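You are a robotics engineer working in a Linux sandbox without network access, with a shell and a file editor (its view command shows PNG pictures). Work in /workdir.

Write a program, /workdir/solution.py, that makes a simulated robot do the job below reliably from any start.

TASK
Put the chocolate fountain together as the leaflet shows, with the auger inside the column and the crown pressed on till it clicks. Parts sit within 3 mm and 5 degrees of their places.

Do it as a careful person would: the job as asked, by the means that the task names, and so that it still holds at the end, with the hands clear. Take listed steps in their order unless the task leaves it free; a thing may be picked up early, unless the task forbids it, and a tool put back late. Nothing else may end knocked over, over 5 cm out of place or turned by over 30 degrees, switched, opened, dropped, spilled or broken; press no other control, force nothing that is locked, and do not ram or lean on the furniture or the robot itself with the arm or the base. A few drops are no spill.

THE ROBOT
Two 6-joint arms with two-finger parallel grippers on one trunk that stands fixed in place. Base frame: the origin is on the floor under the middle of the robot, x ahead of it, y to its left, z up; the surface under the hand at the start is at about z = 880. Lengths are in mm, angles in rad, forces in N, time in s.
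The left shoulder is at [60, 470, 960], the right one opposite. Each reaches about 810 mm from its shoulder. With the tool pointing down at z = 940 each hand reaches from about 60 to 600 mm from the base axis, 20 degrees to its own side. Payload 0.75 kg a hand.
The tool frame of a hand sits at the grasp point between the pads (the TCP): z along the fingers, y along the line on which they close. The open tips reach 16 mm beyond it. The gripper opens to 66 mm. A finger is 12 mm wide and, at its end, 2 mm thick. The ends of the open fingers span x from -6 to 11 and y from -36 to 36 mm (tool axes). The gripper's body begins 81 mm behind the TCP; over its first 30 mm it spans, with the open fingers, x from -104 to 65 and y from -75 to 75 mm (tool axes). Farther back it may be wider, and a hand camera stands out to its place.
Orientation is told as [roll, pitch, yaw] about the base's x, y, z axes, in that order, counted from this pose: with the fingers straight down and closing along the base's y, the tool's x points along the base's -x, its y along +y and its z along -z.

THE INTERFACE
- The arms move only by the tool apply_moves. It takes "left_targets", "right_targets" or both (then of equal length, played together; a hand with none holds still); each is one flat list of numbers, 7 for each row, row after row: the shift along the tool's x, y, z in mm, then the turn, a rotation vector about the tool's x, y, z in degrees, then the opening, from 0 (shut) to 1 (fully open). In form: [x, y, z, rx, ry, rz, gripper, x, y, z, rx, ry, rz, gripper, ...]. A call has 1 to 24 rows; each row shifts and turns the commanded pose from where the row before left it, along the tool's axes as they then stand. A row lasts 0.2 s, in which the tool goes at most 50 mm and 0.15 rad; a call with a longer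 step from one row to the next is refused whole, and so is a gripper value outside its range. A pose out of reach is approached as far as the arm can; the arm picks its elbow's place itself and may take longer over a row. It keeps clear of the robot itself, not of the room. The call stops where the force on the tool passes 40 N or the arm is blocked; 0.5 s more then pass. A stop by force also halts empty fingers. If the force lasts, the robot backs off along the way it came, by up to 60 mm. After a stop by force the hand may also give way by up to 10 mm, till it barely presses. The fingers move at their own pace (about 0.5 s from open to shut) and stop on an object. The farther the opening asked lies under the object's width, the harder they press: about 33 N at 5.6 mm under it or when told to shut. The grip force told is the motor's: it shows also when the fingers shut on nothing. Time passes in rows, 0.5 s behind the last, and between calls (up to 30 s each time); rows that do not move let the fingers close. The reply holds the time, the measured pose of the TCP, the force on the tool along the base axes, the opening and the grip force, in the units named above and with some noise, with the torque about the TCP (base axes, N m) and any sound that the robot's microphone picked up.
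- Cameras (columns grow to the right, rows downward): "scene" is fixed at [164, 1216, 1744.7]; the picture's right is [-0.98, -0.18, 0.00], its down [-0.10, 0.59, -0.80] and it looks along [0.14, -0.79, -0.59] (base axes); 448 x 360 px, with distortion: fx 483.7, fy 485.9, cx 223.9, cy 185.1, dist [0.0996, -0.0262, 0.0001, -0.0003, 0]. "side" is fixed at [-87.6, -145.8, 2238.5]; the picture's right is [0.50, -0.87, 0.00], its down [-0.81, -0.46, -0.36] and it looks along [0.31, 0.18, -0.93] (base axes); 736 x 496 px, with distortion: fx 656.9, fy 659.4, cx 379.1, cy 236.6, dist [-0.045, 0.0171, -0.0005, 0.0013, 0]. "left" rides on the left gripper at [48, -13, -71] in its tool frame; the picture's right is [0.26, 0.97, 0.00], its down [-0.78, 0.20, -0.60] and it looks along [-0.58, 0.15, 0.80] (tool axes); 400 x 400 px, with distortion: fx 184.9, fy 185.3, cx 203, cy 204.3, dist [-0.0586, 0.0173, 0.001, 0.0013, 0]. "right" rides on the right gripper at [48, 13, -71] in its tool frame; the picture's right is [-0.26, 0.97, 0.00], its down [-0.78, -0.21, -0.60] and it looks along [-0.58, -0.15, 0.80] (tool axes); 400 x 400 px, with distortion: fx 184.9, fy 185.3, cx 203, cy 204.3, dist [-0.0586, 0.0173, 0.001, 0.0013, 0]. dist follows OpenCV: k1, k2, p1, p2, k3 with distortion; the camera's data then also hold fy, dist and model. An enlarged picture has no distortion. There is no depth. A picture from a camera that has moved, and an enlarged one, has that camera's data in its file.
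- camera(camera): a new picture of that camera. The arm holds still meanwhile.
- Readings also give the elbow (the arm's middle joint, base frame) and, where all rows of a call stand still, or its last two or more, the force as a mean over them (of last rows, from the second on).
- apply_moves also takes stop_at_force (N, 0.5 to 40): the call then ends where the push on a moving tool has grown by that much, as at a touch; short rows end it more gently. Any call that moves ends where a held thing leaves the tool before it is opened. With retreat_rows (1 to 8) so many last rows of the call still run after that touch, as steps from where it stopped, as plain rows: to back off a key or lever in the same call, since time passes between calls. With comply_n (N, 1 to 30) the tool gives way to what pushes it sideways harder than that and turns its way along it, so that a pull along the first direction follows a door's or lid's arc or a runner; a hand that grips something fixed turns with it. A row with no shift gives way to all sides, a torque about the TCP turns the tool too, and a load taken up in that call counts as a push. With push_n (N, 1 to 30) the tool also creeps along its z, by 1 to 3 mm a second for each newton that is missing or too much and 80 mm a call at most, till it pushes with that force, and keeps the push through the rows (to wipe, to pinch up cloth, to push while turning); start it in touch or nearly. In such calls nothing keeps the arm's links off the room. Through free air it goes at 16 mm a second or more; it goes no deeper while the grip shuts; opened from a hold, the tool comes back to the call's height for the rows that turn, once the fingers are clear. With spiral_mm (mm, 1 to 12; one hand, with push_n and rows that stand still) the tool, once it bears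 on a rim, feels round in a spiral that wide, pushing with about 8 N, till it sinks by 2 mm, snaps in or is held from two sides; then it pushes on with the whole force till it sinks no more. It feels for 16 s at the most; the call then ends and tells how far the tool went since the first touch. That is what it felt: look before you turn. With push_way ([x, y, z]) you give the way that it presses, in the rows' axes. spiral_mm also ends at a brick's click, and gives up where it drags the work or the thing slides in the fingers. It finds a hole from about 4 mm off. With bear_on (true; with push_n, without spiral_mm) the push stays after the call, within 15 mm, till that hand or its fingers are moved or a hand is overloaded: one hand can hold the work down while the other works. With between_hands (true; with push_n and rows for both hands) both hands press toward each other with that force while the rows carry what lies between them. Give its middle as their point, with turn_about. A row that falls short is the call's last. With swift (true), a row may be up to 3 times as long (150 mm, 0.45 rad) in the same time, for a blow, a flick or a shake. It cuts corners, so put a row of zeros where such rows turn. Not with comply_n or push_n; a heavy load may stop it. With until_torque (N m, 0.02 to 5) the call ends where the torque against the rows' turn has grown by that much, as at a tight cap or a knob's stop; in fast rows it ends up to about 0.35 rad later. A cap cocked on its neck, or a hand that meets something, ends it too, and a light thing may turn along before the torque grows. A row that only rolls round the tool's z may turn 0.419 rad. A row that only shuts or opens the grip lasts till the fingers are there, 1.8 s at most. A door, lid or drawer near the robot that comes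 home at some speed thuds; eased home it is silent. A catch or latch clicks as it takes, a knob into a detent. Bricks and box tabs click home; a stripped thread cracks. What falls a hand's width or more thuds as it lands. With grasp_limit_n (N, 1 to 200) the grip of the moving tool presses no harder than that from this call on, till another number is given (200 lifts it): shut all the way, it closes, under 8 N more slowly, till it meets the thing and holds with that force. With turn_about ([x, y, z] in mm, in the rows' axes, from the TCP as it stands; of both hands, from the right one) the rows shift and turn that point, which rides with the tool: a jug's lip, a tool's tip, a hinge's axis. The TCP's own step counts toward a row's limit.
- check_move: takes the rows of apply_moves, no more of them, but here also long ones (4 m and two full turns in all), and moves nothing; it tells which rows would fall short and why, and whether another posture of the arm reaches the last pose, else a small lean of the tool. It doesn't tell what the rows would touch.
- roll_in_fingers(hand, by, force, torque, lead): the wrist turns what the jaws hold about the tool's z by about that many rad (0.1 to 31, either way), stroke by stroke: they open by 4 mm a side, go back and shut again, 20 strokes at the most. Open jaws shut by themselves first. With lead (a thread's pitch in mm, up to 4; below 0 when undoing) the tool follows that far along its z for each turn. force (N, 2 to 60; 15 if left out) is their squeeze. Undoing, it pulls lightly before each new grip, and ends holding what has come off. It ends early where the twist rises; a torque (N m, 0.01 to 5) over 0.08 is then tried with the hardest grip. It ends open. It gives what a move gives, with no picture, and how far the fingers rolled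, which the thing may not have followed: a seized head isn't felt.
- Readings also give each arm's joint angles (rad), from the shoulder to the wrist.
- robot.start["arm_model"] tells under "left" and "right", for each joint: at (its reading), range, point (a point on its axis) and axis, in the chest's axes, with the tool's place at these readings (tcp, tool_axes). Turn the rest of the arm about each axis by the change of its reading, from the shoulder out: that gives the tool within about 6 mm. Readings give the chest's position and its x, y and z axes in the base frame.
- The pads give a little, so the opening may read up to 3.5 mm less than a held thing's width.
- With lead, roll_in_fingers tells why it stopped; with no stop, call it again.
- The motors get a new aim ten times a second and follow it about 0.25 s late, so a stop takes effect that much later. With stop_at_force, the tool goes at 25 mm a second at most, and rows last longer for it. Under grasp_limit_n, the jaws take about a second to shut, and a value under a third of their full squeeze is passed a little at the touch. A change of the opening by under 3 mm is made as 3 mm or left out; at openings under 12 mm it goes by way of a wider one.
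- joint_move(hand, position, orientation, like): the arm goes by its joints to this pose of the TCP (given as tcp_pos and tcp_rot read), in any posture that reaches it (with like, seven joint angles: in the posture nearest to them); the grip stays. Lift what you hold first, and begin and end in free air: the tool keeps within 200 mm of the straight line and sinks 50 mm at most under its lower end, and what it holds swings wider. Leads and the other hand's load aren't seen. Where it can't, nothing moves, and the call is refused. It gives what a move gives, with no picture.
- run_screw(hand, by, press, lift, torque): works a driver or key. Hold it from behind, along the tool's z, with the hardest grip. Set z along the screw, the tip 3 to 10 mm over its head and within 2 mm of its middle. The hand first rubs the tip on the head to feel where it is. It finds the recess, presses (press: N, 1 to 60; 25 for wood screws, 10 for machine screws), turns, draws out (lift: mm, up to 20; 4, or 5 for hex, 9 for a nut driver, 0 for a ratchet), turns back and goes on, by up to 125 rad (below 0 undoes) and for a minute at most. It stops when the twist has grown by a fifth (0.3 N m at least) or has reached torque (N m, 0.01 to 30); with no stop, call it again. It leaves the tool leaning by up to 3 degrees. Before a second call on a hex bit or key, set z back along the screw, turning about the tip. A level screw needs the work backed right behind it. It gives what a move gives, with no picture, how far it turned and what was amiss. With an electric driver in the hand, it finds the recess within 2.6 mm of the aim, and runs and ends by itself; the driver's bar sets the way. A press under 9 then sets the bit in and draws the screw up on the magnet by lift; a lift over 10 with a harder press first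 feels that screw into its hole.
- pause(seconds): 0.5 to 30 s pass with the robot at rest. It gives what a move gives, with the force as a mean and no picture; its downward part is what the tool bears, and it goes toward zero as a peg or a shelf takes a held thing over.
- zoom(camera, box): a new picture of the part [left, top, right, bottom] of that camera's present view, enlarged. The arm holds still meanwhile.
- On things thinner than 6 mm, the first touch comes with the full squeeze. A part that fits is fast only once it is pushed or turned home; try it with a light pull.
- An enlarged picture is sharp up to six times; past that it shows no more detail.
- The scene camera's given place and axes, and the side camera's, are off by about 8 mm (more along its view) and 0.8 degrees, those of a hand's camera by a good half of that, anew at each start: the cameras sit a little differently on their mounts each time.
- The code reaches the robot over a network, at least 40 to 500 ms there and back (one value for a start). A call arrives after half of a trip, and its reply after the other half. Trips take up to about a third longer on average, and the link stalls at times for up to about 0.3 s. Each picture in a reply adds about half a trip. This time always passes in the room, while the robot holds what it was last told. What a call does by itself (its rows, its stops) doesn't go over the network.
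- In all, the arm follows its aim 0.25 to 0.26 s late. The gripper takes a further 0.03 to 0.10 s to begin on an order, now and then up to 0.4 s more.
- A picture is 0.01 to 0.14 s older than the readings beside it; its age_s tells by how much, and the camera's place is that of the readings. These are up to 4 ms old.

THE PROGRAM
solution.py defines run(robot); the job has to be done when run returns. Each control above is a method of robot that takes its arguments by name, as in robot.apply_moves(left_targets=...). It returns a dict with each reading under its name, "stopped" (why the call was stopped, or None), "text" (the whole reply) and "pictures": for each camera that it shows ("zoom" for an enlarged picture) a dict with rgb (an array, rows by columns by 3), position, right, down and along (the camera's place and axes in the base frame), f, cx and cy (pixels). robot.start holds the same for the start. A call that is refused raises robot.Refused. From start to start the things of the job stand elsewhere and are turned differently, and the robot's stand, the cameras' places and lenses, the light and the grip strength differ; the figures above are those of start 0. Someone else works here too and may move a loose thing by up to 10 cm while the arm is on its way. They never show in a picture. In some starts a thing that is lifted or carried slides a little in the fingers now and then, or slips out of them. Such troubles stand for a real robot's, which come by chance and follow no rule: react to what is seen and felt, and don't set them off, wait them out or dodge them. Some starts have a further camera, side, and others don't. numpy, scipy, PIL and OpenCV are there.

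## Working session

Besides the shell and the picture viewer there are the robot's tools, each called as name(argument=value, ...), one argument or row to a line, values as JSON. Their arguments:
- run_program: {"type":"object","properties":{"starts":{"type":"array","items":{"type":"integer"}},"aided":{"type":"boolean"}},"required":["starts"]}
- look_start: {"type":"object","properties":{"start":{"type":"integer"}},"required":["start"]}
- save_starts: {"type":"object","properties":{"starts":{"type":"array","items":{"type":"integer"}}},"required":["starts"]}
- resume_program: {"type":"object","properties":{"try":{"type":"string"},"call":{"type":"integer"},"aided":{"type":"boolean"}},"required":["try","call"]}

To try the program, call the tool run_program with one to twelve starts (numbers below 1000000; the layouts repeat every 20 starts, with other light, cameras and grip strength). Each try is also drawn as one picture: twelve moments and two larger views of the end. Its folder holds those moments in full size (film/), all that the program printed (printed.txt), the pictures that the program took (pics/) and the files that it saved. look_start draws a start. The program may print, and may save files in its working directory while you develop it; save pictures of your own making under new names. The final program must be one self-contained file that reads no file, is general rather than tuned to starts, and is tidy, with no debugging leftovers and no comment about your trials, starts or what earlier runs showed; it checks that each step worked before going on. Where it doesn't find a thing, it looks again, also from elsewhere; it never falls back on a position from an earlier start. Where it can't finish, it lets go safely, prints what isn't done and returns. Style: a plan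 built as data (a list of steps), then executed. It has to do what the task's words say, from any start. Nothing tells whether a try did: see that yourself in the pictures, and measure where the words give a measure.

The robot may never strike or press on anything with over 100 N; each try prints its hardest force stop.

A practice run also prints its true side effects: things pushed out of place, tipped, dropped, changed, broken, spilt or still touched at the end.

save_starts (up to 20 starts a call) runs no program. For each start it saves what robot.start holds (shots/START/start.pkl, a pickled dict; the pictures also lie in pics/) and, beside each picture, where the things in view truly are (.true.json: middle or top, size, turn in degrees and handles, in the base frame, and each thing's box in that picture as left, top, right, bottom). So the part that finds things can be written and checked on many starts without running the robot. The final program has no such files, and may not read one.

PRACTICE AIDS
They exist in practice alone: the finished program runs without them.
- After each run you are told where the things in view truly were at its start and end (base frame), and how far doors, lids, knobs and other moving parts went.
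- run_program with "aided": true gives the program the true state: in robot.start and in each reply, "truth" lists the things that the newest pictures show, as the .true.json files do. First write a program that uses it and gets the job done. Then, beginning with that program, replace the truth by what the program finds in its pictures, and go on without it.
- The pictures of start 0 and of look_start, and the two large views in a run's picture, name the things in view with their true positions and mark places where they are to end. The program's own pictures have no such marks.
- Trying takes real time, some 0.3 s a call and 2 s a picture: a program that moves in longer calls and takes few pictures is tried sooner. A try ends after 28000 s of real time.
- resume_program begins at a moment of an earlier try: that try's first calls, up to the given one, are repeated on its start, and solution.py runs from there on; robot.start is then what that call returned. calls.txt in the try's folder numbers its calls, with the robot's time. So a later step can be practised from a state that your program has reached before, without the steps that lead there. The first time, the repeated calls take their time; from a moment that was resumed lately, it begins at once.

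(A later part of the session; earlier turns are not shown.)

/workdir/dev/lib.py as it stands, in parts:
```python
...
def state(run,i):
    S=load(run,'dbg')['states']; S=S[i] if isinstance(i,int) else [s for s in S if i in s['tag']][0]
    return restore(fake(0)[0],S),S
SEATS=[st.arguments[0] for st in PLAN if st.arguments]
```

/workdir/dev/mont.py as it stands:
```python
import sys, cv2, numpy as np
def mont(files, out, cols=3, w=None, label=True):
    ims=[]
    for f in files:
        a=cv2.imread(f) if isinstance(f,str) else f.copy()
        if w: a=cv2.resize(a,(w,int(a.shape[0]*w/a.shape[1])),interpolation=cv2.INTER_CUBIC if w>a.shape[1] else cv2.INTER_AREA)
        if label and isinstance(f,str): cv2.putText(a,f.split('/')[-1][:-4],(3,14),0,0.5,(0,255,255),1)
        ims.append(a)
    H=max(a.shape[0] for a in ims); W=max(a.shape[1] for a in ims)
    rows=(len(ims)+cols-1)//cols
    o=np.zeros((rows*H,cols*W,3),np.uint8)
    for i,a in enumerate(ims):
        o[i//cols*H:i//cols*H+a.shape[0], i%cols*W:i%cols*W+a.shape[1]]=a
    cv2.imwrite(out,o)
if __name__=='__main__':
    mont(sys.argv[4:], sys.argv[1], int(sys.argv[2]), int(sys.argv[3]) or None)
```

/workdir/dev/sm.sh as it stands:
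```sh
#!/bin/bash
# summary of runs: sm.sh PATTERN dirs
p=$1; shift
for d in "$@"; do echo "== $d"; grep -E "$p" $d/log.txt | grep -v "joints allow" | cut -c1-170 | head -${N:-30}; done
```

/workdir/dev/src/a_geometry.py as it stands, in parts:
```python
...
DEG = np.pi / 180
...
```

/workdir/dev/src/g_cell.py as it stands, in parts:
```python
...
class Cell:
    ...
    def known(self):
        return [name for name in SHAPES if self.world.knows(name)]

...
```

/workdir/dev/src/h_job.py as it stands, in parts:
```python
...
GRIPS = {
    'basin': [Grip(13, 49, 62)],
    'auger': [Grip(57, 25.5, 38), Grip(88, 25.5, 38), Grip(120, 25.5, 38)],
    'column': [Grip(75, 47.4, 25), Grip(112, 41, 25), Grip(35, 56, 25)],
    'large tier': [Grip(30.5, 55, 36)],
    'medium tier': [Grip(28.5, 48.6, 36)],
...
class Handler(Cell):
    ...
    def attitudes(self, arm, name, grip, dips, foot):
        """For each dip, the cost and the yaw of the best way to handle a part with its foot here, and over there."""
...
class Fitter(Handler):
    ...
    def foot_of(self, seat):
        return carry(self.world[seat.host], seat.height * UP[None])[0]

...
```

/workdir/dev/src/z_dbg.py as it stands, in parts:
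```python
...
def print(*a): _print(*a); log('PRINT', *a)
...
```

```bash
cd /workdir/dev; cat src/z_dbg.py lib.py ed.py
```

```text
# ===================================================== development only
import time as _time, pickle as _pickle, traceback as _tb, copy as _copy
np.set_printoptions(precision=2, suppress=True, linewidth=220)
_LOG = open('log.txt', 'w'); _D = dict(pic=0, calls=0, truth={}, clock=0., cmd={}, moves=[], sees=[], t0=_time.process_time())
_print = print
def log(*a): _print('%6.1f c%-3d' % (_D['clock'], _D['calls']), *a, file=_LOG, flush=True)
def print(*a): _print(*a); log('PRINT', *a)
class _Robot:
    def __init__(s, r):
        s._r, s.start, s.Refused = r, r.start, r.Refused; s._took(r.start)
    def _took(s, r):
        _D['clock'] = r.get('clock', _D['clock']); T = r.get('truth') or []
        for t in (T['things'] if isinstance(T, dict) else T):
            if 'fountain' in t['name']: _D['truth'][t['name'].replace('fountain ', '')] = (t, _D['calls'])
    def __getattr__(s, n):
        f = getattr(s._r, n)
        def call(**k):
            r = f(**k); _D['calls'] += 1; s._took(r)
            if n == 'zoom': _D['pic'] += 1; _D['last_rgb'] = r['pictures']['zoom']['rgb']
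            if n == 'apply_moves':
                for h in ('left', 'right'):
                    if h + '_targets' in k:
                        _D['moves'].append((h, np.reshape(k[h + '_targets'], (-1, 7)), {a: b for a, b in r.items() if a not in ('pictures', 'truth')}))
                extra = [l for l in r['text'].split('\n') if not l.startswith(('clock', 'left_', 'right_', 'chest', 'truth', 'left joints allow', 'right joints allow')) and l]
                if r['stopped'] or extra: log('TEXT', r['stopped'], ' | '.join(extra)[:300])
            return r
        return call
def _err(w, name):
    if name not in _D['truth'] or _D['truth'][name][1] != _D['calls']: return ''
    t = _D['truth'][name][0]; T = w[name]
    return 'err %s lean %.1f/%s' % (np.round(carry(T, SHAPES[name].middle[None])[0] - t['centre'], 1), lean(T) / DEG, t.get('tilt'))
def _wrap(cls, name):
    def deco(f):
        old = getattr(cls, name); setattr(cls, name, lambda *a, **k: f(old, *a, **k))
    return deco
@_wrap(Cell, 'shoot')
def _(old, s, arm, box):
    v = old(s, arm, box); v.n = _D['calls']; v.pic = _D['pic']; v.box = [int(b) for b in box]; return v
@_wrap(View, 'match')
def _(old, v, shape, prior, S):
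    m = old(v, shape, prior, S); _D['m'] = (m, prior, S); return m
@_wrap(Cell, 'see')
def _(old, s, v, name, *a, **k):
    _D['m'] = None; r = old(s, v, name, *a, **k)
    if not _D['m']: return r
    m, prior, S = _D['m']; d = gap(prior, m.pose) if m else np.zeros(6)
    key = {id(x): n for n, x in SHAPES.items()}
    _D['sees'].append(dict(n=v.n, pic=v.pic, q={a.name: a.q.copy() for a in s.arms}, truth={k: t for k, (t, c) in _D['truth'].items() if c == _D['calls']}, arm=v.arm.name, name=name, f=v.f, centre=v.centre, fingers=v.fingers if name in SHAPES else [], balls=v.balls, bodies=[(key[id(a)], b) for a, b in v.bodies], prior=prior, S=S, pose=m and m.pose, support=m and m.support, ok=bool(r), opening=v.arm.opening, post=s.world.relative(v.arm.eye, name)[0], parent=str(s.world.parent.get(name))))
    log('  see#%d' % (len(_D['sees']) - 1), v.arm.name[0], name, 'box', v.box[2] - v.box[0], 'ok' if r else 'NO', m and '%.2f n%d' % (m.support, m.count), 'd', np.round(d[:2] / DEG, 1), np.round(d[3:], 1), 'chi %.0f' % (d @ solve(S, d)), _err(s.world, name) if name in SHAPES else '')
    return r
@_wrap(Cell, 'run_through')
def _(old, s, arm, corners, pace, **k):
    try: old(s, arm, corners, pace, **k)
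    finally:
        T = s.world[arm.name]; G = corners[-1]
        log('  move', arm.name[0], len(corners), 'to', np.round(G[:3, 3]), 'off', np.round(T[:3, 3] - G[:3, 3], 1), '%.1fdeg' % (norm(gap(T, G)[:3]) / DEG), 'bias', np.round(arm.bias[:, :3].T.ravel() * 1000).astype(int), 'F', arm.reply[arm.name + '_contact_force'], 'w', arm.opening)
@_wrap(Cell, 'confirm')
def _(old, s, arm, name, T):
    r = old(s, arm, name, T); log('   cand', name, np.round(T[:2, 3]), r, 'TRUE' if name in _D['truth'] and norm(T[:2, 3] - _D['truth'][name][0]['centre'][:2]) < 30 else ''); return r
@_wrap(Handler, 'choose')
def _(old, s, name, end):
    _state(s, 'choose ' + name); hold, spot = old(s, name, end)
    log('HOLD', hold.part, hold.arm.name, tuple(hold.grip), 'cost %.0f dip %.0f yaws %.0f %.0f' % (hold.cost, hold.dip / DEG, hold.pick_yaw / DEG, hold.place_yaw / DEG), spot, 'at', s.world[hold.part][:3, 3]); return hold, spot
@_wrap(Cell, 'pick_out')
def _(old, s, arm, name, *a):
    r = old(s, arm, name, *a); log('PICKOUT', name, r); return r
def _off(s, seat): return '%s lean %.1f' % (s.world.relative(seat.host, seat.part)[0][:3, 3] - seat.height * UP, s.offset(seat)[2])
@_wrap(Fitter, 'inspect')
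def _(old, s, seat):
    old(s, seat); log('   insp', _off(s, seat))
@_wrap(Fitter, 'lower')
def _(old, s, seat):
    a = _off(s, seat); old(s, seat); log('LOWER', seat.part, a, '->', _off(s, seat))
@_wrap(Handler, 'feel')
def _(old, s):
    name = s.hold.part; A = s.world.relative(s.hold.arm.name, name)[0]; old(s); B = s.world.relative(s.hold.arm.name, name)[0]
    if lean(A, B) > 2 * DEG or norm(A[:3, 3] - B[:3, 3]) > 2.5: log('SLID', name, B[:3, 3] - A[:3, 3], '%.1fdeg' % (lean(A, B) / DEG))
@_wrap(Fitter, 'advance')
def _(old, s, seat):
    old(s, seat); log('BROUGHT', seat.part, _off(s, seat), 'from base', s.world.relative('base', seat.part)[0][:2, 3], 'truth', _D['truth'].get(seat.part, ({},))[0].get('centre'))
@_wrap(Arm, 'command')
def _(old, s, T):
    try: old(s, T)
    finally: log('  cmd', T[:3, 3], s.reply[s.name + '_tcp_pos'], s.reply[s.name + '_tcp_rot'], s.reply[s.name + '_contact_force'], s.opening, s.reply.get('heard'))
@_wrap(Fitter, 'press')
def _(old, s, seat):
    a = s.hold.arm; p = np.array(a.reply[a.name + '_tcp_pos']); old(s, seat); log('PRESS', a.reply[a.name + '_tcp_pos'] - p, a.reply[a.name + '_contact_force'], s.clicked(seat))
def _state(c, tag):
    w = c.world; k = lambda n: ('ARM', n.name) if isinstance(n, Arm) else n
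    _D.setdefault('states', []).append(_copy.deepcopy(dict(tag=tag, call=_D['calls'], x=w.x, P=w.P, slot={k(n): v for n, v in w.slot.items()}, parent={k(n): k(v) for n, v in w.parent.items()}, rest={k(n): v for n, v in w.rest.items()},
        arms=[{a: v for a, v in vars(arm).items() if a not in ('robot', 'reply')} for arm in c.arms], hold=c.hold and tuple(c.hold._replace(arm=c.hold.arm.name, grip=tuple(c.hold.grip))),
        other={a: v for a, v in vars(c).items() if a not in ('robot', 'arms', 'left', 'right', 'world', 'hold')}, goal=_D.get('goal'))))
_route = route
def route(arm, start, goal, clearance):
    _D['goal'] = (arm.name, goal); return _route(arm, start, goal, clearance)
@_wrap(Cell, '__init__')
def _(old, s, robot):
    old(s, robot); _D['cell'] = s
@_wrap(Trouble, '__init__')
def _(old, s, *a):
    old(s, *a); log('TROUBLE', *a); _state(_D['cell'], a[0])
_run = run
def run(robot):
    try: _run(_Robot(robot))
    except Exception: print(_tb.format_exc())
    w = _D['cell'].world
    for arm in _D['cell'].arms: log(arm.name, 'offsets', w.x[w.slot[arm]] / DEG, 'sd', np.sqrt(np.diag(w.P))[w.slot[arm]] / DEG)
    for n in _D['cell'].known(): log(n, w[n][:3, 3], 'lean %.1f' % (lean(w[n]) / DEG), 'truth', _D['truth'].get(n, ({},))[0].get('centre'))
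    _print('cpu %.0f calls %d pics %d clock %.0f' % (_time.process_time() - _D['t0'], _D['calls'], _D['pic'], _D['clock']))
    _pickle.dump({k: _D[k] for k in ('moves', 'sees', 'states')}, open('dbg.pkl', 'wb'))
import pickle,glob,types,time,sys,copy,json,os
exec(''.join(open(n).read() for n in sorted(glob.glob('/workdir/dev/src/[a-h]_*.py'))))
sys.path.insert(0,'/workdir/dev')
from mont import mont
np.set_printoptions(precision=2, suppress=True, linewidth=200)
def load(run, n): return pickle.load(open(f'/workdir/runs/{run}/{n}.pkl','rb'))
def campose(p): return pose(np.column_stack([p['right'],p['down'],p['along']]),p['position'])
def sees(run):
    S=load(run,'dbg')['sees']; files=sorted(glob.glob(f'/workdir/runs/{run}/pics/*zoom.png'),key=lambda f:int(os.path.basename(f).split('_')[0]))
    byn={n:f for n,f in zip(sorted({s['n'] for s in S}),files)}
    for i,s in enumerate(S): s['run']=run; s['i']=i; s['file']=files[s['pic']-1] if 'pic' in s else None
    return S
def view_of(s):
    v=View(dict(rgb=cv2.imread(s['file'])[:,:,::-1],f=s['f'],cx=s['centre'][0],cy=s['centre'][1]))
    v.cover(s['fingers']); v.balls=s['balls']; v.bodies=[(SHAPES[n],b) for n,b in s['bodies']]
    return v
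def shape_of(s): return SHAPES.get(s['name']) or Fingers(s['opening'])
def overlay(v,shape,T,k=1,label='',dots=True):
    im=np.clip(v.image[:,:,::-1],0,255).astype(np.uint8); im=cv2.resize(im,None,fx=k,fy=k,interpolation=cv2.INTER_CUBIC)
    px,n,_=v.expect(shape,T); s=v.shows(px); px,n=px[s],n[s]
    if len(px) and dots:
        o,f=v.edges(px,n,2)
        for p,g in zip(px,f&(abs(o)<.8)): cv2.circle(im,tuple(int(a) for a in ((p+.5)*k-.5)*16),12,(0,255,0) if g else (0,0,255),-1,cv2.LINE_AA,4)
    im=cv2.rotate(im,cv2.ROTATE_180); cv2.putText(im,label,(3,14),0,.5,(0,255,255),1)
    return im
def fit_shape(groups,build,par,free,reaches=(5,4,3,2,2,2),damp=1.):
    """groups: [([views], T, S)] ; Gauss-Newton over the shape's parameters with the poses marginalised"""
    par=dict(par); Ts=[g[1] for g in groups]
    def bare(p):
        s=build(p); s.hides=lambda pts,eye: np.zeros(len(pts),bool); return s
    for reach in reaches:
        shape=build(par); b0=bare(par); bs=[bare({**par,k:par[k]+1e-4}) for k in free]; A=np.eye(len(free))*damp; b=np.zeros(len(free)); keep=[]; sup=[]
        for gi,(views,T0,S) in enumerate(groups):
            T=Ts[gi]; eye=inv(T)[:3,3]; P,W=b0.outline(eye); dP=[x.outline(eye)[0] for x in bs]
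            dP=np.array([(d-P)/1e-4 if d.shape==P.shape else 0*P for d in dP]).reshape(len(free),len(P),3); Js=[];Rs=[];Fs=[]
            for v in views:
                vis=~shape.hides(P,eye); seen=carry(T,P); vis&=v.shows(v.project(seen))&(seen[:,2]>15)
                for o,back in v.bodies: vis&=~o.hides(carry(back,seen),back[:3,3])
                if len(v.balls):
                    al=np.clip(seen@v.balls[:,:3].T/(seen**2).sum(1)[:,None],0,1); vis&=(norm(al[...,None]*seen[:,None]-v.balls[:,:3],axis=2)>v.balls[:,3]).all(1)
                if vis.sum()<5: continue
                sl=v.slopes(T,P[vis]); w=np.einsum('nij,nj->ni',sl[...,3:],W[vis]); n=w[:,::-1]*[-1,1]/norm(w,axis=1)[:,None]; J=np.einsum('ni,nij->nj',n,sl)
                o,f=v.edges(v.project(seen[vis]),n,reach); Js.append(np.c_[J,np.einsum('nj,knj->nk',J[:,3:],dP[:,vis])]); Rs.append(o); Fs.append(f)
            if not Js: continue
            J,r,f=np.vstack(Js),np.concatenate(Rs),np.concatenate(Fs); w=f/(1+(r/(reach/3))**2)/2; H=(J.T*w)@J; g=(J.T*w)@r
            H[:6,:6]+=inv(S); g[:6]+=inv(S)@gap(T,T0); K=inv(H[:6,:6]); A+=H[6:,6:]-H[6:,:6]@K@H[:6,6:]; b+=g[6:]-H[6:,:6]@K@g[:6]; keep.append((gi,K,H,g)); sup.append(np.mean(f*np.exp(-(r/.8)**2)))
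        d=solve(A,b)
        for k,x in zip(free,d): par[k]+=x
        for gi,K,H,g in keep: Ts[gi]=Ts[gi]@nudge(K@(g[:6]-H[:6,6:]@d))
    print('support %.3f'%np.mean(sup),' '.join('%s=%.2f(%.2f)'%(k,par[k],s) for k,s in zip(free,np.sqrt(np.diag(inv(A))))))
    return par,Ts
def truth(s):
    T={}
    for f in glob.glob(f'/workdir/shots/{s}/pics/*.true.json'):
        for t in json.load(open(f))['things']:
            if 'fountain' in t['name']: T[t['name'].replace('fountain ','')]=np.r_[t['centre'][:2],t['foot_top_z'][0]]
    return T
def fake(s):
    r=types.SimpleNamespace(start=pickle.load(open(f'/workdir/shots/{s}/start.pkl','rb')))
    c=Fitter(r); T=truth(s)
    for n,p in T.items(): c.world.put(n,'counter',shift(*p-880*UP),spread(1,1,1,1))
    c.site=T['base']; return c,T
def restore(c,S):
    S=copy.deepcopy(S); w=c.world; k=lambda n: getattr(c,n[1]) if isinstance(n,tuple) else n
    w.x,w.P=S['x'],S['P']; w.slot={k(n):v for n,v in S['slot'].items()}; w.parent={k(n):k(v) for n,v in S['parent'].items()}; w.rest={k(n):v for n,v in S['rest'].items()}
    for a,v in zip(c.arms,S['arms']): vars(a).update(v)
    vars(c).update(S['other']); h=S['hold']; c.hold=h and Hold(h[0],h[1],getattr(c,h[2]),Grip(*h[3]),*h[4:]); return c
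def state(run,i):
    S=load(run,'dbg')['states']; S=S[i] if isinstance(i,int) else [s for s in S if i in s['tag']][0]
    return restore(fake(0)[0],S),S
SEATS=[st.arguments[0] for st in PLAN if st.arguments]
def sub(f,a,b):
    f='/workdir/dev/src/'+f; s=open(f).read(); assert s.count(a)==1,(f,s.count(a),a); open(f,'w').write(s.replace(a,b))
def cut(f,a,b,new):
    f='/workdir/dev/src/'+f; s=open(f).read(); i=s.index(a); j=s.index(b,i) if b else len(s); open(f,'w').write(s[:i]+new+s[j:])
```

```bash
cd /workdir/runs; N=60 ../dev/sm.sh "HOLD|SLID|PICKOUT|TROUBLE|TEXT|BROUGHT" 017_start57 017_start59
```

```text
== 017_start57
  81.7 c81  HOLD basin left (13, 49, 62) cost 11 dip 62 yaws -16 -44 None at [427.35 367.79 883.54]
  97.8 c92  TEXT stopped in row 8 (left hand): the held thing left the tool; the commanded pose is now the measured one stopped in row 8 (left hand): the held thing left 
  97.8 c92  TROUBLE the left arm stopped: stopped in row 8 (left hand): the held thing left the tool; the commanded pose is now the measured one
 107.0 c99  HOLD basin left (13, 49, 62) cost 13 dip 62 yaws -16 -44 None at [425.92 366.08 883.69]
 159.6 c150 BROUGHT basin [ 0.06 -0.6   0.86] lean 0.2 from base [ 0.06 -0.6 ] truth [490.0, 50.0, 970.0]
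 159.6 c150 HOLD auger left (57, 25.5, 38) cost 5 dip 38 yaws -65 -44 None at [379.26 225.75 883.76]
 197.3 c184 BROUGHT auger [ 0.17  0.53 -0.39] lean 0.0 from base [0.17 0.53] truth [490.0, 50.0, 1050.0]
 197.3 c184 HOLD column left (75, 47.4, 25) cost 7 dip 25 yaws -55 -16 None at [668.92 162.31 884.83]
 261.6 c248 BROUGHT column [0.3  0.38 0.87] lean 0.2 from base [0.56 0.02] truth [491.0, 50.0, 1042.0]
 261.6 c248 HOLD large tier right (30.5, 55, 36) cost 45 dip 28 yaws 80 43 None at [ 487.42 -140.45  883.29]
 275.6 c260 PICKOUT large tier False
 275.6 c260 TROUBLE the large tier does not show in the hand
 279.9 c264 PICKOUT large tier False
 279.9 c264 TROUBLE the large tier does not show in the hand
 311.2 c288 HOLD large tier right (30.5, 55, 36) cost 44 dip 28 yaws 80 43 None at [ 485.42 -140.6   885.87]
 321.1 c299 PICKOUT large tier False
 321.1 c299 TROUBLE the large tier does not show in the hand
 355.6 c327 HOLD large tier right (30.5, 55, 36) cost 45 dip 28 yaws 80 57 None at [ 485.66 -139.7   886.16]
 407.5 c377 PICKOUT large tier False
 407.5 c377 TROUBLE the large tier does not show in the hand
 416.4 c383 PICKOUT large tier True
 416.4 c383 HOLD medium tier right (28.5, 48.6, 36) cost 17 dip 28 yaws -1 50 None at [ 389.02 -251.51  885.44]
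 426.5 c388 TROUBLE the medium tier is not where it was
 440.7 c396 HOLD medium tier right (28.5, 48.6, 36) cost 24 dip 28 yaws -6 50 None at [ 406.4  -277.78  886.21]
 488.2 c438 BROUGHT medium tier [0.62 0.17 0.83] lean 0.3 from base [0.52 1.65] truth [491.0, 51.0, 1051.0]
 488.2 c438 HOLD small tier right (26.5, 42.2, 38) cost 26 dip 30 yaws -6 51 None at [ 512.19 -288.    885.62]
 542.7 c489 BROUGHT small tier [ 0.21 -0.24  1.03] lean 0.1 from base [0.46 1.12] truth [491.0, 51.0, 1090.0]
 542.7 c489 HOLD crown left (23, 56, 42) cost 3 dip 42 yaws -42 -44 None at [ 366.97 -121.72  884.59]
 607.5 c553 TEXT None heard: snap
 614.0 c558 BROUGHT crown [ 0.03 -0.26 -0.27] lean 0.1 from base [-0.28  1.42] truth [491.0, 51.0, 1130.0]
== 017_start59
  69.3 c68  HOLD basin left (13, 49, 62) cost 11 dip 66 yaws -8 -44 None at [395.77 423.57 883.93]
 117.5 c109 BROUGHT basin [ 0.55 -0.7   0.77] lean 0.0 from base [ 0.55 -0.7 ] truth [441.0, 99.0, 970.0]
 117.5 c109 HOLD auger left (57, 25.5, 38) cost 6 dip 38 yaws -5 -23 None at [343.85 283.22 884.32]
 156.4 c145 BROUGHT auger [-0.17  0.4  -0.1 ] lean 0.0 from base [-0.17  0.4 ] truth [440.0, 100.0, 1050.0]
 156.4 c145 HOLD column left (75, 47.4, 25) cost 7 dip 25 yaws -52 -65 None at [476.28 286.01 884.32]
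 169.7 c155 PICKOUT column True
 169.7 c155 SLID column [39.06 -0.79 14.46] 2.0deg
 194.2 c173 SLID column [3.86 1.21 1.13] 0.6deg
 218.2 c205 BROUGHT column [ 0.09 -1.    1.32] lean 0.2 from base [-0.03 -1.47] truth [441.0, 99.0, 1042.0]
 218.2 c205 TROUBLE no arm can bring the large tier to its seat
 234.8 c216 HOLD large tier left (30.5, 55, 36) cost 26 dip 44 yaws -21 -44 None at [439.12 -95.37 884.9 ]
 250.1 c225 TEXT stopped in row 8 (left hand): the held thing left the tool; the commanded pose is now the measured one stopped in row 8 (left hand): the held thing left 
 250.1 c225 TROUBLE the left arm stopped: stopped in row 8 (left hand): the held thing left the tool; the commanded pose is now the measured one
 267.3 c234 HOLD large tier left (30.5, 55, 36) cost 30 dip 44 yaws -21 -44 None at [436.39 -94.07 885.9 ]
 330.0 c286 BROUGHT large tier [ 0.48 -0.29  0.48] lean 0.4 from base [ 0.99 -1.6 ] truth [441.0, 98.0, 1008.0]
 330.0 c286 HOLD medium tier left (28.5, 48.6, 36) cost 6 dip 36 yaws -54 -30 None at [ 333.69 -202.03  885.59]
 393.1 c340 BROUGHT medium tier [0.19 0.49 0.86] lean 0.2 from base [ 1.66 -1.4 ] truth [442.0, 99.0, 1051.0]
 393.1 c340 HOLD small tier right (26.5, 42.2, 38) cost 36 dip 30 yaws 2 56 None at [ 454.46 -246.44  886.01]
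 451.0 c391 BROUGHT small tier [-0.52  0.11  1.35] lean 0.2 from base [-0.36 -0.74] truth [441.0, 98.0, 1090.0]
 451.0 c391 HOLD crown left (23, 56, 42) cost 4 dip 42 yaws -36 -44 None at [311.14 -51.77 884.61]
 509.2 c439 TEXT None heard: snap
 515.3 c444 BROUGHT crown [ 0.32 -0.42 -0.58] lean 0.2 from base [ 0.63 -0.58] truth [441.0, 99.0, 1130.0]
```

```bash
cd /workdir/runs; awk '$1>=261 && $1<=417' 017_start57/log.txt | cut -c1-190 | grep -v "cand\|cmd" | head -120
```

```text
 261.6 c246   move l 1 to [ 426.   74. 1076.] off [0.9 0.9 5.9] 0.7deg bias [ -3  -2  -9 -11  -2   0] F [3.9, -5.0, -0.1] w 65.9
 261.6 c247   see#157 l column box 265 ok 0.66 n259 d [0.5 0.4] [-0.5  1.2 -1.7] chi 3 err [ 2.   4.4 -0.1] lean 0.2/0
 261.6 c248   see#158 r column box 157 ok 0.68 n276 d [0.2 0.2] [-0.4 -0.2  0.4] chi 1 err [2.3 4.2 0.1] lean 0.2/0
 261.6 c248 BROUGHT column [0.3  0.38 0.87] lean 0.2 from base [0.56 0.02] truth [491.0, 50.0, 1042.0]
 261.6 c248 HOLD large tier right (30.5, 55, 36) cost 45 dip 28 yaws 80 43 None at [ 487.42 -140.45  883.29]
 266.3 c249   move r 1 to [ 475. -207.  953.] off [-5.   4.5 -3.5] 1.3deg bias [ -3  -9  -7 -10   1   0] F [-5.5, -0.5, 0.8] w 65.9
 266.3 c250   see#159 r large tier box 204 ok 0.74 n146 d [0.  0.3] [-3.8 -0.1  3.2] chi 3 err [3.3 3.4 0.7] lean 0.1/0
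 268.0 c251   move r 1 to [ 478. -176.  939.] off [ 0.6 -2.2 -1.3] 0.5deg bias [-2 -7 -6 -9 -1 -1] F [-4.6, -2.9, 0.8] w 65.9
 269.0 c252   move r 1 to [ 478. -176.  939.] off [ 1.2 -0.6 -0. ] 0.2deg bias [ -1  -5  -7 -11   1  -1] F [-4.4, -1.3, 1.1] w 65.9
 269.0 c253   see#160 r large tier box 272 ok 0.82 n142 d [0.  0.1] [ 0.1 -0.2  0.1] chi 0 err [3.5 3.3 0.8] lean 0.1/0
 271.0 c254   move r 1 to [ 484. -146.  923.] off [-0.4 -0.3 -0.9] 0.3deg bias [ -1  -4  -8 -13   2   0] F [-5.4, -2.2, 2.2] w 65.9
 271.0 c255   see#161 r large tier box 400 ok 0.75 n57 d [0.1 0.1] [-0.  -0.3  0.1] chi 0 err [3.6 3.1 0.8] lean 0.1/0
 272.1 c256   move r 1 to [ 484. -146.  923.] off [-0.2  0.  -0.9] 0.2deg bias [ -1  -4  -9 -13   2   1] F [3.5, 1.2, -1.5] w 65.9
 275.6 c258   move r 1 to [ 483. -146.  973.] off [-0.6  0.7 -2.2] 0.4deg bias [ -1  -5 -14 -16   0  -1] F [-0.2, 0.1, -4.2] w 54.4
 275.6 c259   see#162 r large tier box 400 NO 0.81 n38 d [-0. -0.] [0.  0.  0.5] chi 0 err [3.9 2.9 0.1] lean 0.1/0
 275.6 c260 PICKOUT large tier False
 275.6 c260 TROUBLE the large tier does not show in the hand
 275.6 c260 PRINT Taking stock: the large tier does not show in the hand.
 279.9 c262   move r 1 to [ 483. -145.  984.] off [ 0.1 -0.4  0.4] 0.3deg bias [ -1  -5 -11 -15  -2  -1] F [0.4, -0.7, -4.0] w 54.4
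 279.9 c263   see#163 r large tier box 400 NO 0.81 n38 d [-0.  -0.1] [0.1 0.  0.5] chi 0 err [ 3.7  3.1 -0.2] lean 0.2/1
 279.9 c264 PICKOUT large tier False
 279.9 c264 TROUBLE the large tier does not show in the hand
 282.8 c265   move r 1 to [ 483. -146.  973.] off [0.4 0.6 0.5] 0.3deg bias [ -3  -6 -11 -14  -2  -1] F [-0.9, -0.2, 1.4] w 54.4
 284.0 c266   move r 1 to [ 483. -146.  970.] off [0.5 0.7 2.4] 0.3deg bias [ -3  -6 -11 -14  -2  -1] F [1.0, 0.3, 1.9] w 54.4
 285.4 c267   move r 1 to [ 483. -146.  967.] off [-0.1  0.2  2.1] 0.3deg bias [ -3  -6 -11 -14  -2  -1] F [1.4, 0.4, 1.5] w 54.4
 286.5 c268   move r 1 to [ 483. -146.  964.] off [-0.3  0.2  1.7] 0.2deg bias [ -3  -6 -11 -14  -2  -1] F [1.0, -0.3, 1.1] w 54.4
 287.7 c269   move r 1 to [ 483. -146.  961.] off [-0.2  0.5  0.7] 0.2deg bias [ -3  -6 -11 -14  -2  -1] F [-0.4, 0.6, 1.8] w 54.4
 288.8 c270   move r 1 to [ 483. -146.  958.] off [-0.2  0.4  1.9] 0.2deg bias [ -3  -6 -11 -14  -2  -1] F [0.6, 0.8, 1.2] w 54.4
 290.0 c271   move r 1 to [ 483. -146.  955.] off [-0.3  0.5  1.8] 0.3deg bias [ -3  -6 -11 -14  -2  -1] F [1.3, 0.2, 1.6] w 54.4
 291.2 c272   move r 1 to [ 483. -146.  952.] off [0.4 0.2 1.8] 0.4deg bias [ -3  -6 -11 -14  -2  -1] F [0.3, -0.5, 0.9] w 54.4
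 292.4 c273   move r 1 to [ 483. -146.  949.] off [0.6 0.3 1.9] 0.2deg bias [ -3  -6 -11 -14  -2  -1] F [0.9, 0.6, 1.5] w 54.4
 293.5 c274   move r 1 to [ 483. -146.  946.] off [0.1 0.3 2. ] 0.2deg bias [ -3  -6 -11 -14  -2  -1] F [1.6, -0.9, 1.9] w 54.4
 294.7 c275   move r 1 to [ 483. -146.  943.] off [0.3 0.4 1.1] 0.2deg bias [ -3  -6 -11 -14  -2  -1] F [0.6, 0.4, 2.0] w 54.4
 295.9 c276   move r 1 to [ 483. -146.  940.] off [ 0.1  0.2 -0.1] 0.2deg bias [ -3  -6 -11 -14  -2  -1] F [-0.2, -0.1, 0.8] w 54.4
 297.0 c277   move r 1 to [ 483. -146.  937.] off [1.  0.4 1.6] 0.1deg bias [ -3  -6 -11 -14  -2  -1] F [1.2, -0.2, 1.2] w 54.4
 298.2 c278   move r 1 to [ 483. -146.  934.] off [0.6 0.7 2.5] 0.1deg bias [ -3  -6 -11 -14  -2  -1] F [0.9, 0.5, 2.0] w 54.4
 299.6 c279   move r 1 to [ 483. -146.  931.] off [0.8 0.1 2.3] 0.2deg bias [ -3  -6 -11 -14  -2  -1] F [0.2, 0.4, 1.2] w 54.4
 300.7 c280   move r 1 to [ 483. -146.  928.] off [0.8 0.1 1.9] 0.2deg bias [ -3  -6 -11 -14  -2  -1] F [0.7, 0.4, 2.1] w 54.4
 301.9 c281   move r 1 to [ 483. -146.  925.] off [ 0.4 -0.1  2.4] 0.3deg bias [ -3  -6 -11 -14  -2  -1] F [2.2, -0.6, 2.3] w 54.4
 303.3 c282   move r 1 to [ 483. -146.  922.] off [ 0.  -0.3  2.2] 0.1deg bias [ -3  -6 -11 -14  -2  -1] F [1.8, -0.3, 0.9] w 54.4
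 304.4 c283   move r 1 to [ 483. -146.  919.] off [0.7 0.  4.3] 0.5deg bias [ -3  -6 -11 -14  -2  -1] F [-1.5, -0.7, 3.7] w 54.4
 305.8 c284   move r 1 to [ 483. -146.  916.] off [0.9 0.2 7. ] 0.8deg bias [ -3  -6 -11 -14  -2  -1] F [-2.3, -4.0, 7.6] w 54.4
 311.2 c287   move r 1 to [ 473. -207.  963.] off [0.7 1.7 2.1] 0.7deg bias [ -5  -7 -12 -15   1   5] F [4.4, 0.9, -1.7] w 65.9
 311.2 c288   see#164 r large tier box 208 ok 0.72 n151 d [-0.1  0.1] [ 0.8  0.3 -0.1] chi 0 err [3.4 2.4 0.9] lean 0.0/0
 311.2 c288 HOLD large tier right (30.5, 55, 36) cost 44 dip 28 yaws 80 43 None at [ 485.42 -140.6   885.87]
 312.5 c289   move r 1 to [ 473. -207.  956.] off [-0.3 -0.5  1.5] 0.4deg bias [ -5  -6 -12 -13   1   5] F [1.1, -0.2, 2.7] w 65.9
 312.5 c290   see#165 r large tier box 200 ok 0.72 n148 d [-0.1  0.1] [-0.1 -0.2  0.2] chi 0 err [3.5 2.4 1.1] lean 0.1/0
 314.5 c291   move r 1 to [ 479. -176.  939.] off [ 0.2 -0.8  0.2] 0.5deg bias [ -5  -5 -11 -12   5   7] F [-4.8, -2.4, 0.1] w 65.9
 314.5 c292   see#166 r large tier box 269 ok 0.80 n142 d [0.  0.1] [-0.1 -0.   0.2] chi 0 err [3.4 2.3 1.2] lean 0.1/0
 316.4 c293   move r 1 to [ 484. -146.  923.] off [-0.9  0.  -0.9] 0.2deg bias [ -5  -6 -11 -10   1   5] F [-4.9, -2.6, 0.8] w 65.9
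 316.4 c294   see#167 r large tier box 400 ok 0.75 n55 d [ 0.2 -0. ] [ 0.  -0.  -0.1] chi 0 err [3.5 2.3 1.1] lean 0.1/0
 317.6 c295   move r 1 to [ 484. -146.  923.] off [-0.   0.2  0.1] 0.2deg bias [ -6  -6 -10 -10   0   5] F [-4.2, -0.7, 0.5] w 65.9
 321.1 c297   move r 1 to [ 485. -146.  973.] off [ 0.6 -0.3 -0.4] 0.3deg bias [ -4  -5 -13 -11  -1   5] F [-0.8, -0.7, -3.7] w 54.4
 321.1 c298   see#168 r large tier box 400 NO 0.83 n39 d [-0.  0.] [0.4 0.4 0.6] chi 0 err [3.1 3.1 0.4] lean 0.2/0
 321.1 c299 PICKOUT large tier False
 321.1 c299 TROUBLE the large tier does not show in the hand
 321.1 c299 PRINT Taking stock: the large tier does not show in the hand.
 325.2 c301   move r 1 to [ 486. -146.  987.] off [-0.2 -0.3 -0.3] 0.3deg bias [ -4  -5 -12 -11  -2   4] F [-1.4, 0.6, -4.7] w 54.4
 325.2 c302   see#169 r large tier box 400 ok 0.81 n40 d [-0.   0.1] [0.3 0.4 0.6] chi 0 err [4.  3.1 1.6] lean 0.3/1
 327.2 c303   move r 1 to [ 483. -146.  973.] off [-0.3 -1.2 -1.3] 0.1deg bias [ -3  -3 -13 -12  -2   2] F [0.4, -0.1, 0.0] w 54.4
 328.2 c304   move r 1 to [ 483. -146.  973.] off [0.6 0.2 0. ] 0.2deg bias [ -3  -4 -13 -12   0   3] F [-0.1, -1.1, -4.1] w 54.4
 329.4 c305   move r 1 to [ 483. -146.  970.] off [-0.7 -0.3  0.1] 0.2deg bias [ -3  -4 -13 -12   0   3] F [-1.3, 0.5, 0.4] w 54.4
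 330.5 c306   move r 1 to [ 483. -146.  967.] off [-0.8 -0.2 -0.3] 0.5deg bias [ -3  -4 -13 -12   0   3] F [-2.2, -0.7, 0.6] w 54.4
 331.7 c307   move r 1 to [ 483. -146.  964.] off [-0.3 -0.   1. ] 0.4deg bias [ -3  -4 -13 -12   0   3] F [0.8, -0.6, 1.6] w 54.4
 332.9 c308   move r 1 to [ 483. -146.  961.] off [ 0.2  0.2 -0. ] 0.3deg bias [ -3  -4 -13 -12   0   3] F [1.7, 0.7, 1.8] w 54.4
 334.0 c309   move r 1 to [ 483. -146.  958.] off [ 0.2 -0.3  0.7] 0.3deg bias [ -3  -4 -13 -12   0   3] F [0.6, 0.3, 1.3] w 54.4
 335.2 c310   move r 1 to [ 483. -146.  955.] off [-0.3 -0.4  0.7] 0.3deg bias [ -3  -4 -13 -12   0   3] F [-0.2, -0.1, 1.3] w 54.4
 336.4 c311   move r 1 to [ 483. -146.  952.] off [ 0.7 -0.1  0.6] 0.3deg bias [ -3  -4 -13 -12   0   3] F [-5.0, -1.8, -0.2] w 54.4
 337.5 c312   move r 1 to [ 483. -146.  949.] off [ 0.5 -0.6  1. ] 0.5deg bias [ -3  -4 -13 -12   0   3] F [1.2, 0.7, 2.2] w 54.4
 338.7 c313   move r 1 to [ 483. -146.  946.] off [ 0.9 -0.5  0.5] 0.5deg bias [ -3  -4 -13 -12   0   3] F [-4.9, -2.4, 0.2] w 54.4
 339.9 c314   move r 1 to [ 483. -146.  943.] off [ 0.6  0.  -0.1] 0.3deg bias [ -3  -4 -13 -12   0   3] F [2.1, -0.6, 1.1] w 54.4
 341.0 c315   move r 1 to [ 483. -146.  940.] off [0.3 0.2 0.2] 0.4deg bias [ -3  -4 -13 -12   0   3] F [0.3, 0.6, 0.5] w 54.4
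 342.2 c316   move r 1 to [ 483. -146.  937.] off [ 0.4 -0.   0.7] 0.3deg bias [ -3  -4 -13 -12   0   3] F [0.9, 0.3, 2.3] w 54.4
 343.3 c317   move r 1 to [ 483. -146.  934.] off [-0.   0.   0.3] 0.3deg bias [ -3  -4 -13 -12   0   3] F [1.1, 0.9, 1.0] w 54.4
 344.5 c318   move r 1 to [ 483. -146.  931.] off [-0.5  0.1  0.6] 0.4deg bias [ -3  -4 -13 -12   0   3] F [1.5, 0.5, 2.2] w 54.4
 345.7 c319   move r 1 to [ 483. -146.  928.] off [-0.3  0.1 -1.2] 0.6deg bias [ -3  -4 -13 -12   0   3] F [0.0, 0.3, 0.8] w 54.4
 346.6 c320   move r 1 to [ 483. -146.  925.] off [-0.2  0.2 -0.4] 0.5deg bias [ -3  -4 -13 -12   0   3] F [0.4, -0.6, 1.9] w 54.4
 347.6 c321   move r 1 to [ 483. -146.  922.] off [0.2 0.2 1.9] 0.4deg bias [ -3  -4 -13 -12   0   3] F [1.1, 0.2, 3.1] w 54.4
 348.8 c322   move r 1 to [ 483. -146.  919.] off [0.8 0.5 4.7] 0.6deg bias [ -3  -4 -13 -12   0   3] F [-1.4, -1.9, 5.7] w 54.4
 350.1 c323   move r 1 to [ 483. -146.  916.] off [1.5 0.8 7.8] 0.8deg bias [ -3  -4 -13 -12   0   3] F [-2.6, -3.7, 8.6] w 54.4
 355.6 c326   move r 1 to [ 474. -206.  964.] off [0.  1.1 2.6] 0.3deg bias [-6 -5 -7 -9  0  3] F [5.4, 1.9, -1.6] w 65.9
 355.6 c327   see#170 r large tier box 209 ok 0.71 n151 d [-0.1  0.1] [1.1 1.3 0.3] chi 0 err [3.7 3.3 1.2] lean 0.0/0
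 355.6 c327 HOLD large tier right (30.5, 55, 36) cost 45 dip 28 yaws 80 57 None at [ 485.66 -139.7   886.16]
 357.0 c328   move r 1 to [ 474. -206.  956.] off [ 0.   0.3 -0.4] 0.4deg bias [ -6  -5  -8 -10   0   3] F [-5.8, 0.1, 0.2] w 65.9
 357.0 c329   see#171 r large tier box 202 ok 0.74 n147 d [-0.   0.1] [ 0.1 -0.4 -0. ] chi 0 err [3.8 3.  1.2] lean 0.1/0
 358.9 c330   move r 1 to [ 480. -175.  939.] off [-0.1 -0.1  0.4] 0.3deg bias [ -6  -5  -8 -10   4   4] F [-4.1, -1.4, 1.0] w 65.9
 358.9 c331   see#172 r large tier box 272 ok 0.82 n143 d [0. 0.] [ 0.2  0.1 -0.1] chi 0 err [4.  3.  1.2] lean 0.1/0
 360.8 c332   move r 1 to [ 485. -145.  923.] off [-0.9 -0.2 -0.6] 0.2deg bias [-7 -6 -7 -8 -2  2] F [-3.4, -1.9, 1.8] w 65.9
 360.8 c333   see#173 r large tier box 400 ok 0.78 n57 d [0.  0.1] [0.1 0.  0.2] chi 0 err [4.1 3.  1.2] lean 0.1/0
 362.0 c334   move r 1 to [ 485. -145.  923.] off [ 1.  -0.   0.9] 0.1deg bias [-6 -6 -7 -9  1  3] F [-4.2, -1.2, 1.9] w 65.9
 362.9 c335   move r 1 to [ 485. -145.  923.] off [ 0.  -0.2 -0. ] 0.4deg bias [-6 -6 -7 -8  1  3] F [-0.4, 0.4, 0.3] w 65.9
 367.0 c337   move r 1 to [ 485. -145.  973.] off [ 0.2  0.2 -1.6] 0.3deg bias [ -6  -7 -10 -10   3   3] F [-0.5, -0.7, -3.4] w 54.4
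 367.0 c338   see#174 r large tier box 400 ok 0.85 n40 d [0.2 0.2] [-0.4  0.3  0.3] chi 0 err [3.7 3.4 1.6] lean 0.5/0
 371.9 c339   move l 1 to [ 330.  440. 1230.] off [-2.2  1.7  1.4] 0.6deg bias [ -7 -10  -4  -1  -7  -3] F [-2.5, -1.2, -4.4] w 65.9
 378.4 c341   move r 3 to [ 490.   49. 1180.] off [ 1.8  0.5 -2.2] 0.5deg bias [ -4  -2 -14 -18  12   8] F [-7.6, -7.8, -5.5] w 54.4
 382.3 c342   move l 1 to [ 385.  158. 1087.] off [ 0.1 -0.8  0.1] 0.3deg bias [ -6 -10  -4  -2  -8  -4] F [-3.2, 3.2, -1.8] w 65.9
 383.3 c343   move r 1 to [ 490.   49. 1180.] off [ 0.3  0.1 -0.3] 0.3deg bias [ -4  -2 -17 -19  13  13] F [7.4, 7.7, 2.5] w 54.4
 383.3 c344   see#175 r large tier box 400 ok 0.76 n40 d [-0.   0.1] [-0.  0. -0.] chi 0 err [1.1 4.9 0.9] lean 0.4/0
 383.3 c345   see#176 l column box 216 ok 0.70 n297 d [0.1 0.2] [ 1.  -0.1 -0.1] chi 1 err [ 2.3  4.2 -0.4] lean 0.0/0
 383.3 c345   see#177 l large tier box 216 ok 0.73 n98 d [-0.3 -0.4] [ 1.6  0.2 -2.1] chi 4 err [ 1.8  4.8 -0.9] lean 0.6/0
 383.3 c346   see#178 r column box 241 NO None d [0. 0.] [0. 0. 0.] chi 0 err [ 2.1  4.  -0.4] lean 0.0/0
 383.3 c346    insp [  0.14  -0.68 151.03] lean 0.6
 385.8 c347   move r 1 to [ 490.   49. 1144.] off [ 0.2 -0.9 -0.1] 0.5deg bias [ -4  -2 -15 -18  11  10] F [7.8, 9.5, 3.5] w 54.4
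 385.8 c348   see#179 r large tier box 400 ok 0.70 n40 d [0.1 0. ] [ 0.  -0.2  0. ] chi 0 err [ 1.6  4.  -1.3] lean 0.3/0
 385.8 c349   see#180 l column box 185 ok 0.70 n258 d [0.2 0.1] [0.  0.6 0.4] chi 1 err [ 2.2  4.  -0.4] lean 0.1/0
 385.8 c349   see#181 l large tier box 185 ok 0.66 n68 d [-0.  -0.2] [ 0.1 -0.2  0. ] chi 0 err [ 1.6  3.9 -1.3] lean 0.2/0
 385.8 c350   see#182 r column box 261 NO None d [0. 0.] [0. 0. 0.] chi 0 err [ 2.3  4.1 -0.4] lean 0.1/0
 385.8 c350    insp [ -0.65  -1.15 116.56] lean 0.2
 388.2 c351   move r 1 to [ 490.   50. 1107.] off [ 0.1 -0.3  0.8] 0.2deg bias [ -3  -2 -13 -17  10   7] F [6.8, 8.1, 0.6] w 54.4
 388.2 c352   see#183 r large tier box 400 ok 0.83 n40 d [0.1 0. ] [-0.   0.   0.1] chi 0 err [ 1.3  3.6 -0.2] lean 0.2/0
 388.2 c353   see#184 l column box 171 ok 0.65 n220 d [0.3 0.1] [-0.   0.2 -0.2] chi 1 err [ 2.3  4.1 -0.4] lean 0.1/0
 388.2 c353   see#185 l large tier box 171 ok 0.86 n72 d [-0.1 -0.1] [-0.1  0.2 -0.3] chi 0 err [ 1.3  3.7 -0.5] lean 0.1/0
 388.2 c354   see#186 r column box 286 NO 0.88 n35 d [-0.3 -0.1] [-0.1  0.3 -0.3] chi 1 err [ 2.3  4.  -0.4] lean 0.1/0
 388.2 c354    insp [-0.49 -0.19 81.43] lean 0.1
 391.8 c355   move r 1 to [ 490.   49. 1071.] off [ 0.1 -0.9  1.4] 0.1deg bias [ -1  -1 -12 -15  10   6] F [0.7, 2.5, 1.7] w 54.4
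 391.8 c356   see#187 r large tier box 400 ok 0.90 n40 d [0.1 0.2] [-0.1  0.1  0.1] chi 0 err [ 1.4  4.1 -0.6] lean 0.2/0
 391.8 c357   see#188 l column box 171 ok 0.68 n184 d [-0.2  0. ] [ 0.   0.  -0.4] chi 1 err [ 2.1  4.3 -0.4] lean 0.1/0
 391.8 c357   see#189 l large tier box 171 ok 0.76 n92 d [-0.2 -0.3] [ 0.1  0.2 -0.3] chi 1 err [ 1.4  4.2 -0.9] lean 0.2/0
 391.8 c358   see#190 r column box 355 ok 0.72 n75 d [-0.1  0.1] [-0.2  0.2  0.1] chi 0 err [ 2.   4.3 -0.4] lean 0.1/0
 391.8 c358    insp [-0.34 -1.3  45.77] lean 0.1
```

```bash
cd /workdir/dev; cat > t20.py <<'E'
from lib import *
c,S=state('017_start59','no arm')
for n in c.known(): print(n,c.world[n][:3,3], c.world.parent[n])
print(c.stack,c.vacated,c.site)
seat=SEATS[3]
for arm in c.arms:
    g=GRIPS['large tier'][0]; dips=(g.dip+np.arange(-20,29,4))*DEG
    print(arm.name,c.attitudes(arm,'large tier',g,dips,c.world['large tier'][:3,3])[0]); print(c.attitudes(arm,'large tier',g,dips,c.foot_of(seat))[0])
E
python t20.py; grep -E "large tier" ../runs/017_start59/log.txt | head -20 | cut -c1-170; grep -E "cand" ../runs/017_start59/log.txt | cut -c1-100
```

```text
base [439.5   99.78 880.88] counter
basin [440.15  99.15 953.37] base
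auger [439.26 100.01 974.74] base
column [440.15  99.14 956.37] basin
large tier [659.08 169.66 882.78] counter
medium tier [ 333.74 -201.95  885.88] counter
small tier [ 454.2  -245.84  886.42] counter
crown [311.79 -51.39 884.98] counter
['base', 'basin', 'auger', 'column'] [(array([395.76, 423.87, 885.89]), np.float64(91.5)), (array([343.23, 284.66, 884.28]), 12.75), (array([475.44, 286.98, 885.88]), np.float64(29.0))] [440.44  99.46 877.77]
left [inf inf inf inf inf inf inf inf inf inf inf inf inf]
[76.83 28.24 11.29  5.69  4.21  5.38  6.84  6.36  7.06 15.24 24.96 28.56 56.29]
right [inf inf inf inf inf inf inf inf inf inf inf inf inf]
[76.63 29.77 14.   16.26   inf   inf   inf   inf   inf   inf   inf   inf   inf]
  60.2 c47    see#18 l large tier box 66 ok 0.55 n90 d [0.1 0.1] [ -5.5 -10.5  -1.7] chi 6 err [221.9 266.2  -4.7] lean 0.0/0
  60.2 c47     cand large tier [664. 178.] True 
 218.2 c205 TROUBLE no arm can bring the large tier to its seat
 218.2 c205 PRINT Taking stock: no arm can bring the large tier to its seat.
 230.6 c212   see#144 l large tier box 66 NO 0.22 n137 d [0.  0.1] [3.6 1.3 1.4] chi 1 err [482.2 646.1  -1.2] lean 0.0/0
 230.6 c212    cand large tier [920. 551.] False 
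 234.8 c216   see#145 l large tier box 73 ok 0.92 n93 d [-0.1 -0.1] [-1.2  0.3  2. ] chi 1 err [ 1.1 -0.4 -0.1] lean 0.0/0
 234.8 c216    cand large tier [440. -95.] True TRUE
 234.8 c216 HOLD large tier left (30.5, 55, 36) cost 26 dip 44 yaws -21 -44 None at [439.12 -95.37 884.9 ]
 242.1 c219   see#146 l large tier box 181 ok 0.85 n164 d [-0.1 -0.1] [-1.1  0.8  0.9] chi 0 err [0.1 0.6 0.4] lean 0.1/0
 244.1 c221   see#147 l large tier box 243 ok 0.80 n153 d [ 0. -0.] [-0.1 -0.1  0. ] chi 0 err [0.1 0.5 0.4] lean 0.1/0
 246.0 c223   see#148 l large tier box 343 ok 0.81 n118 d [0.1 0. ] [ 0.1 -0.3 -0.1] chi 0 err [0.1 0.3 0.4] lean 0.0/0
 267.3 c234   see#149 r large tier box 105 ok 0.79 n218 d [ 0.1 -0.4] [1.9 2.7 3.2] chi 3 err [-2.6 -1.1  0.9] lean 0.1/0
 267.3 c234    cand large tier [435. -97.] True TRUE
 267.3 c234 HOLD large tier left (30.5, 55, 36) cost 30 dip 44 yaws -21 -44 None at [436.39 -94.07 885.9 ]
 278.3 c238   see#150 l large tier box 185 ok 0.82 n163 d [-0.1 -0. ] [ 3.   1.4 -0.4] chi 0 err [0.2 0.3 0.6] lean 0.1/0
 280.3 c240   see#151 l large tier box 244 ok 0.79 n154 d [-0.1  0.1] [ 0.3 -0.3 -0.3] chi 0 err [0.3 0.2 0.4] lean 0.1/0
 282.4 c242   see#152 l large tier box 345 ok 0.79 n115 d [ 0.1 -0. ] [ 0.3 -0.1  0.1] chi 0 err [0.5 0.2 0.4] lean 0.1/0
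 287.3 c246   see#153 l large tier box 350 ok 0.80 n90 d [ 0.1 -0.1] [0.3 0.1 0. ] chi 0 err [ 0.3 -0.   0.7] lean 1.0/1
 299.8 c250   see#154 l large tier box 349 ok 0.76 n88 d [-0.  -0.2] [-0.2  0.1 -0.2] chi 0 err [-1.2 -0.2 -0. ] lean 0.7/1
  27.4 c23     cand base [443. 103.] True TRUE
  60.2 c44     cand basin [392. 422.] True TRUE
  60.2 c45     cand auger [343. 282.] True TRUE
  60.2 c46     cand column [475. 282.] True TRUE
  60.2 c47     cand large tier [664. 178.] True 
  60.2 c48     cand small tier [480. 532.] False 
  60.2 c49     cand crown [419. 226.] False 
  60.2 c50     cand crown [477. 540.] False 
  60.2 c51     cand crown [393. 299.] False 
  60.2 c53     cand medium tier [442. -98.] False 
  60.2 c54     cand small tier [ 446. -100.] False 
  60.2 c55     cand crown [ 447. -110.] False 
  60.2 c56     cand crown [419. 225.] False 
  60.2 c57     cand crown [391. 301.] False 
  60.2 c59     cand medium tier [430. 653.] False 
  60.2 c60     cand crown [432. 659.] False 
  60.2 c61     cand crown [576. 676.] False 
  69.3 c65     cand medium tier [ 337. -201.] True TRUE
  69.3 c66     cand small tier [ 559. -273.] False 
  69.3 c67     cand small tier [ 450. -245.] True TRUE
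  69.3 c68     cand crown [312. -52.] True TRUE
 230.6 c212    cand large tier [920. 551.] False 
 234.8 c216    cand large tier [440. -95.] True TRUE
 267.3 c234    cand large tier [435. -97.] True TRUE
```

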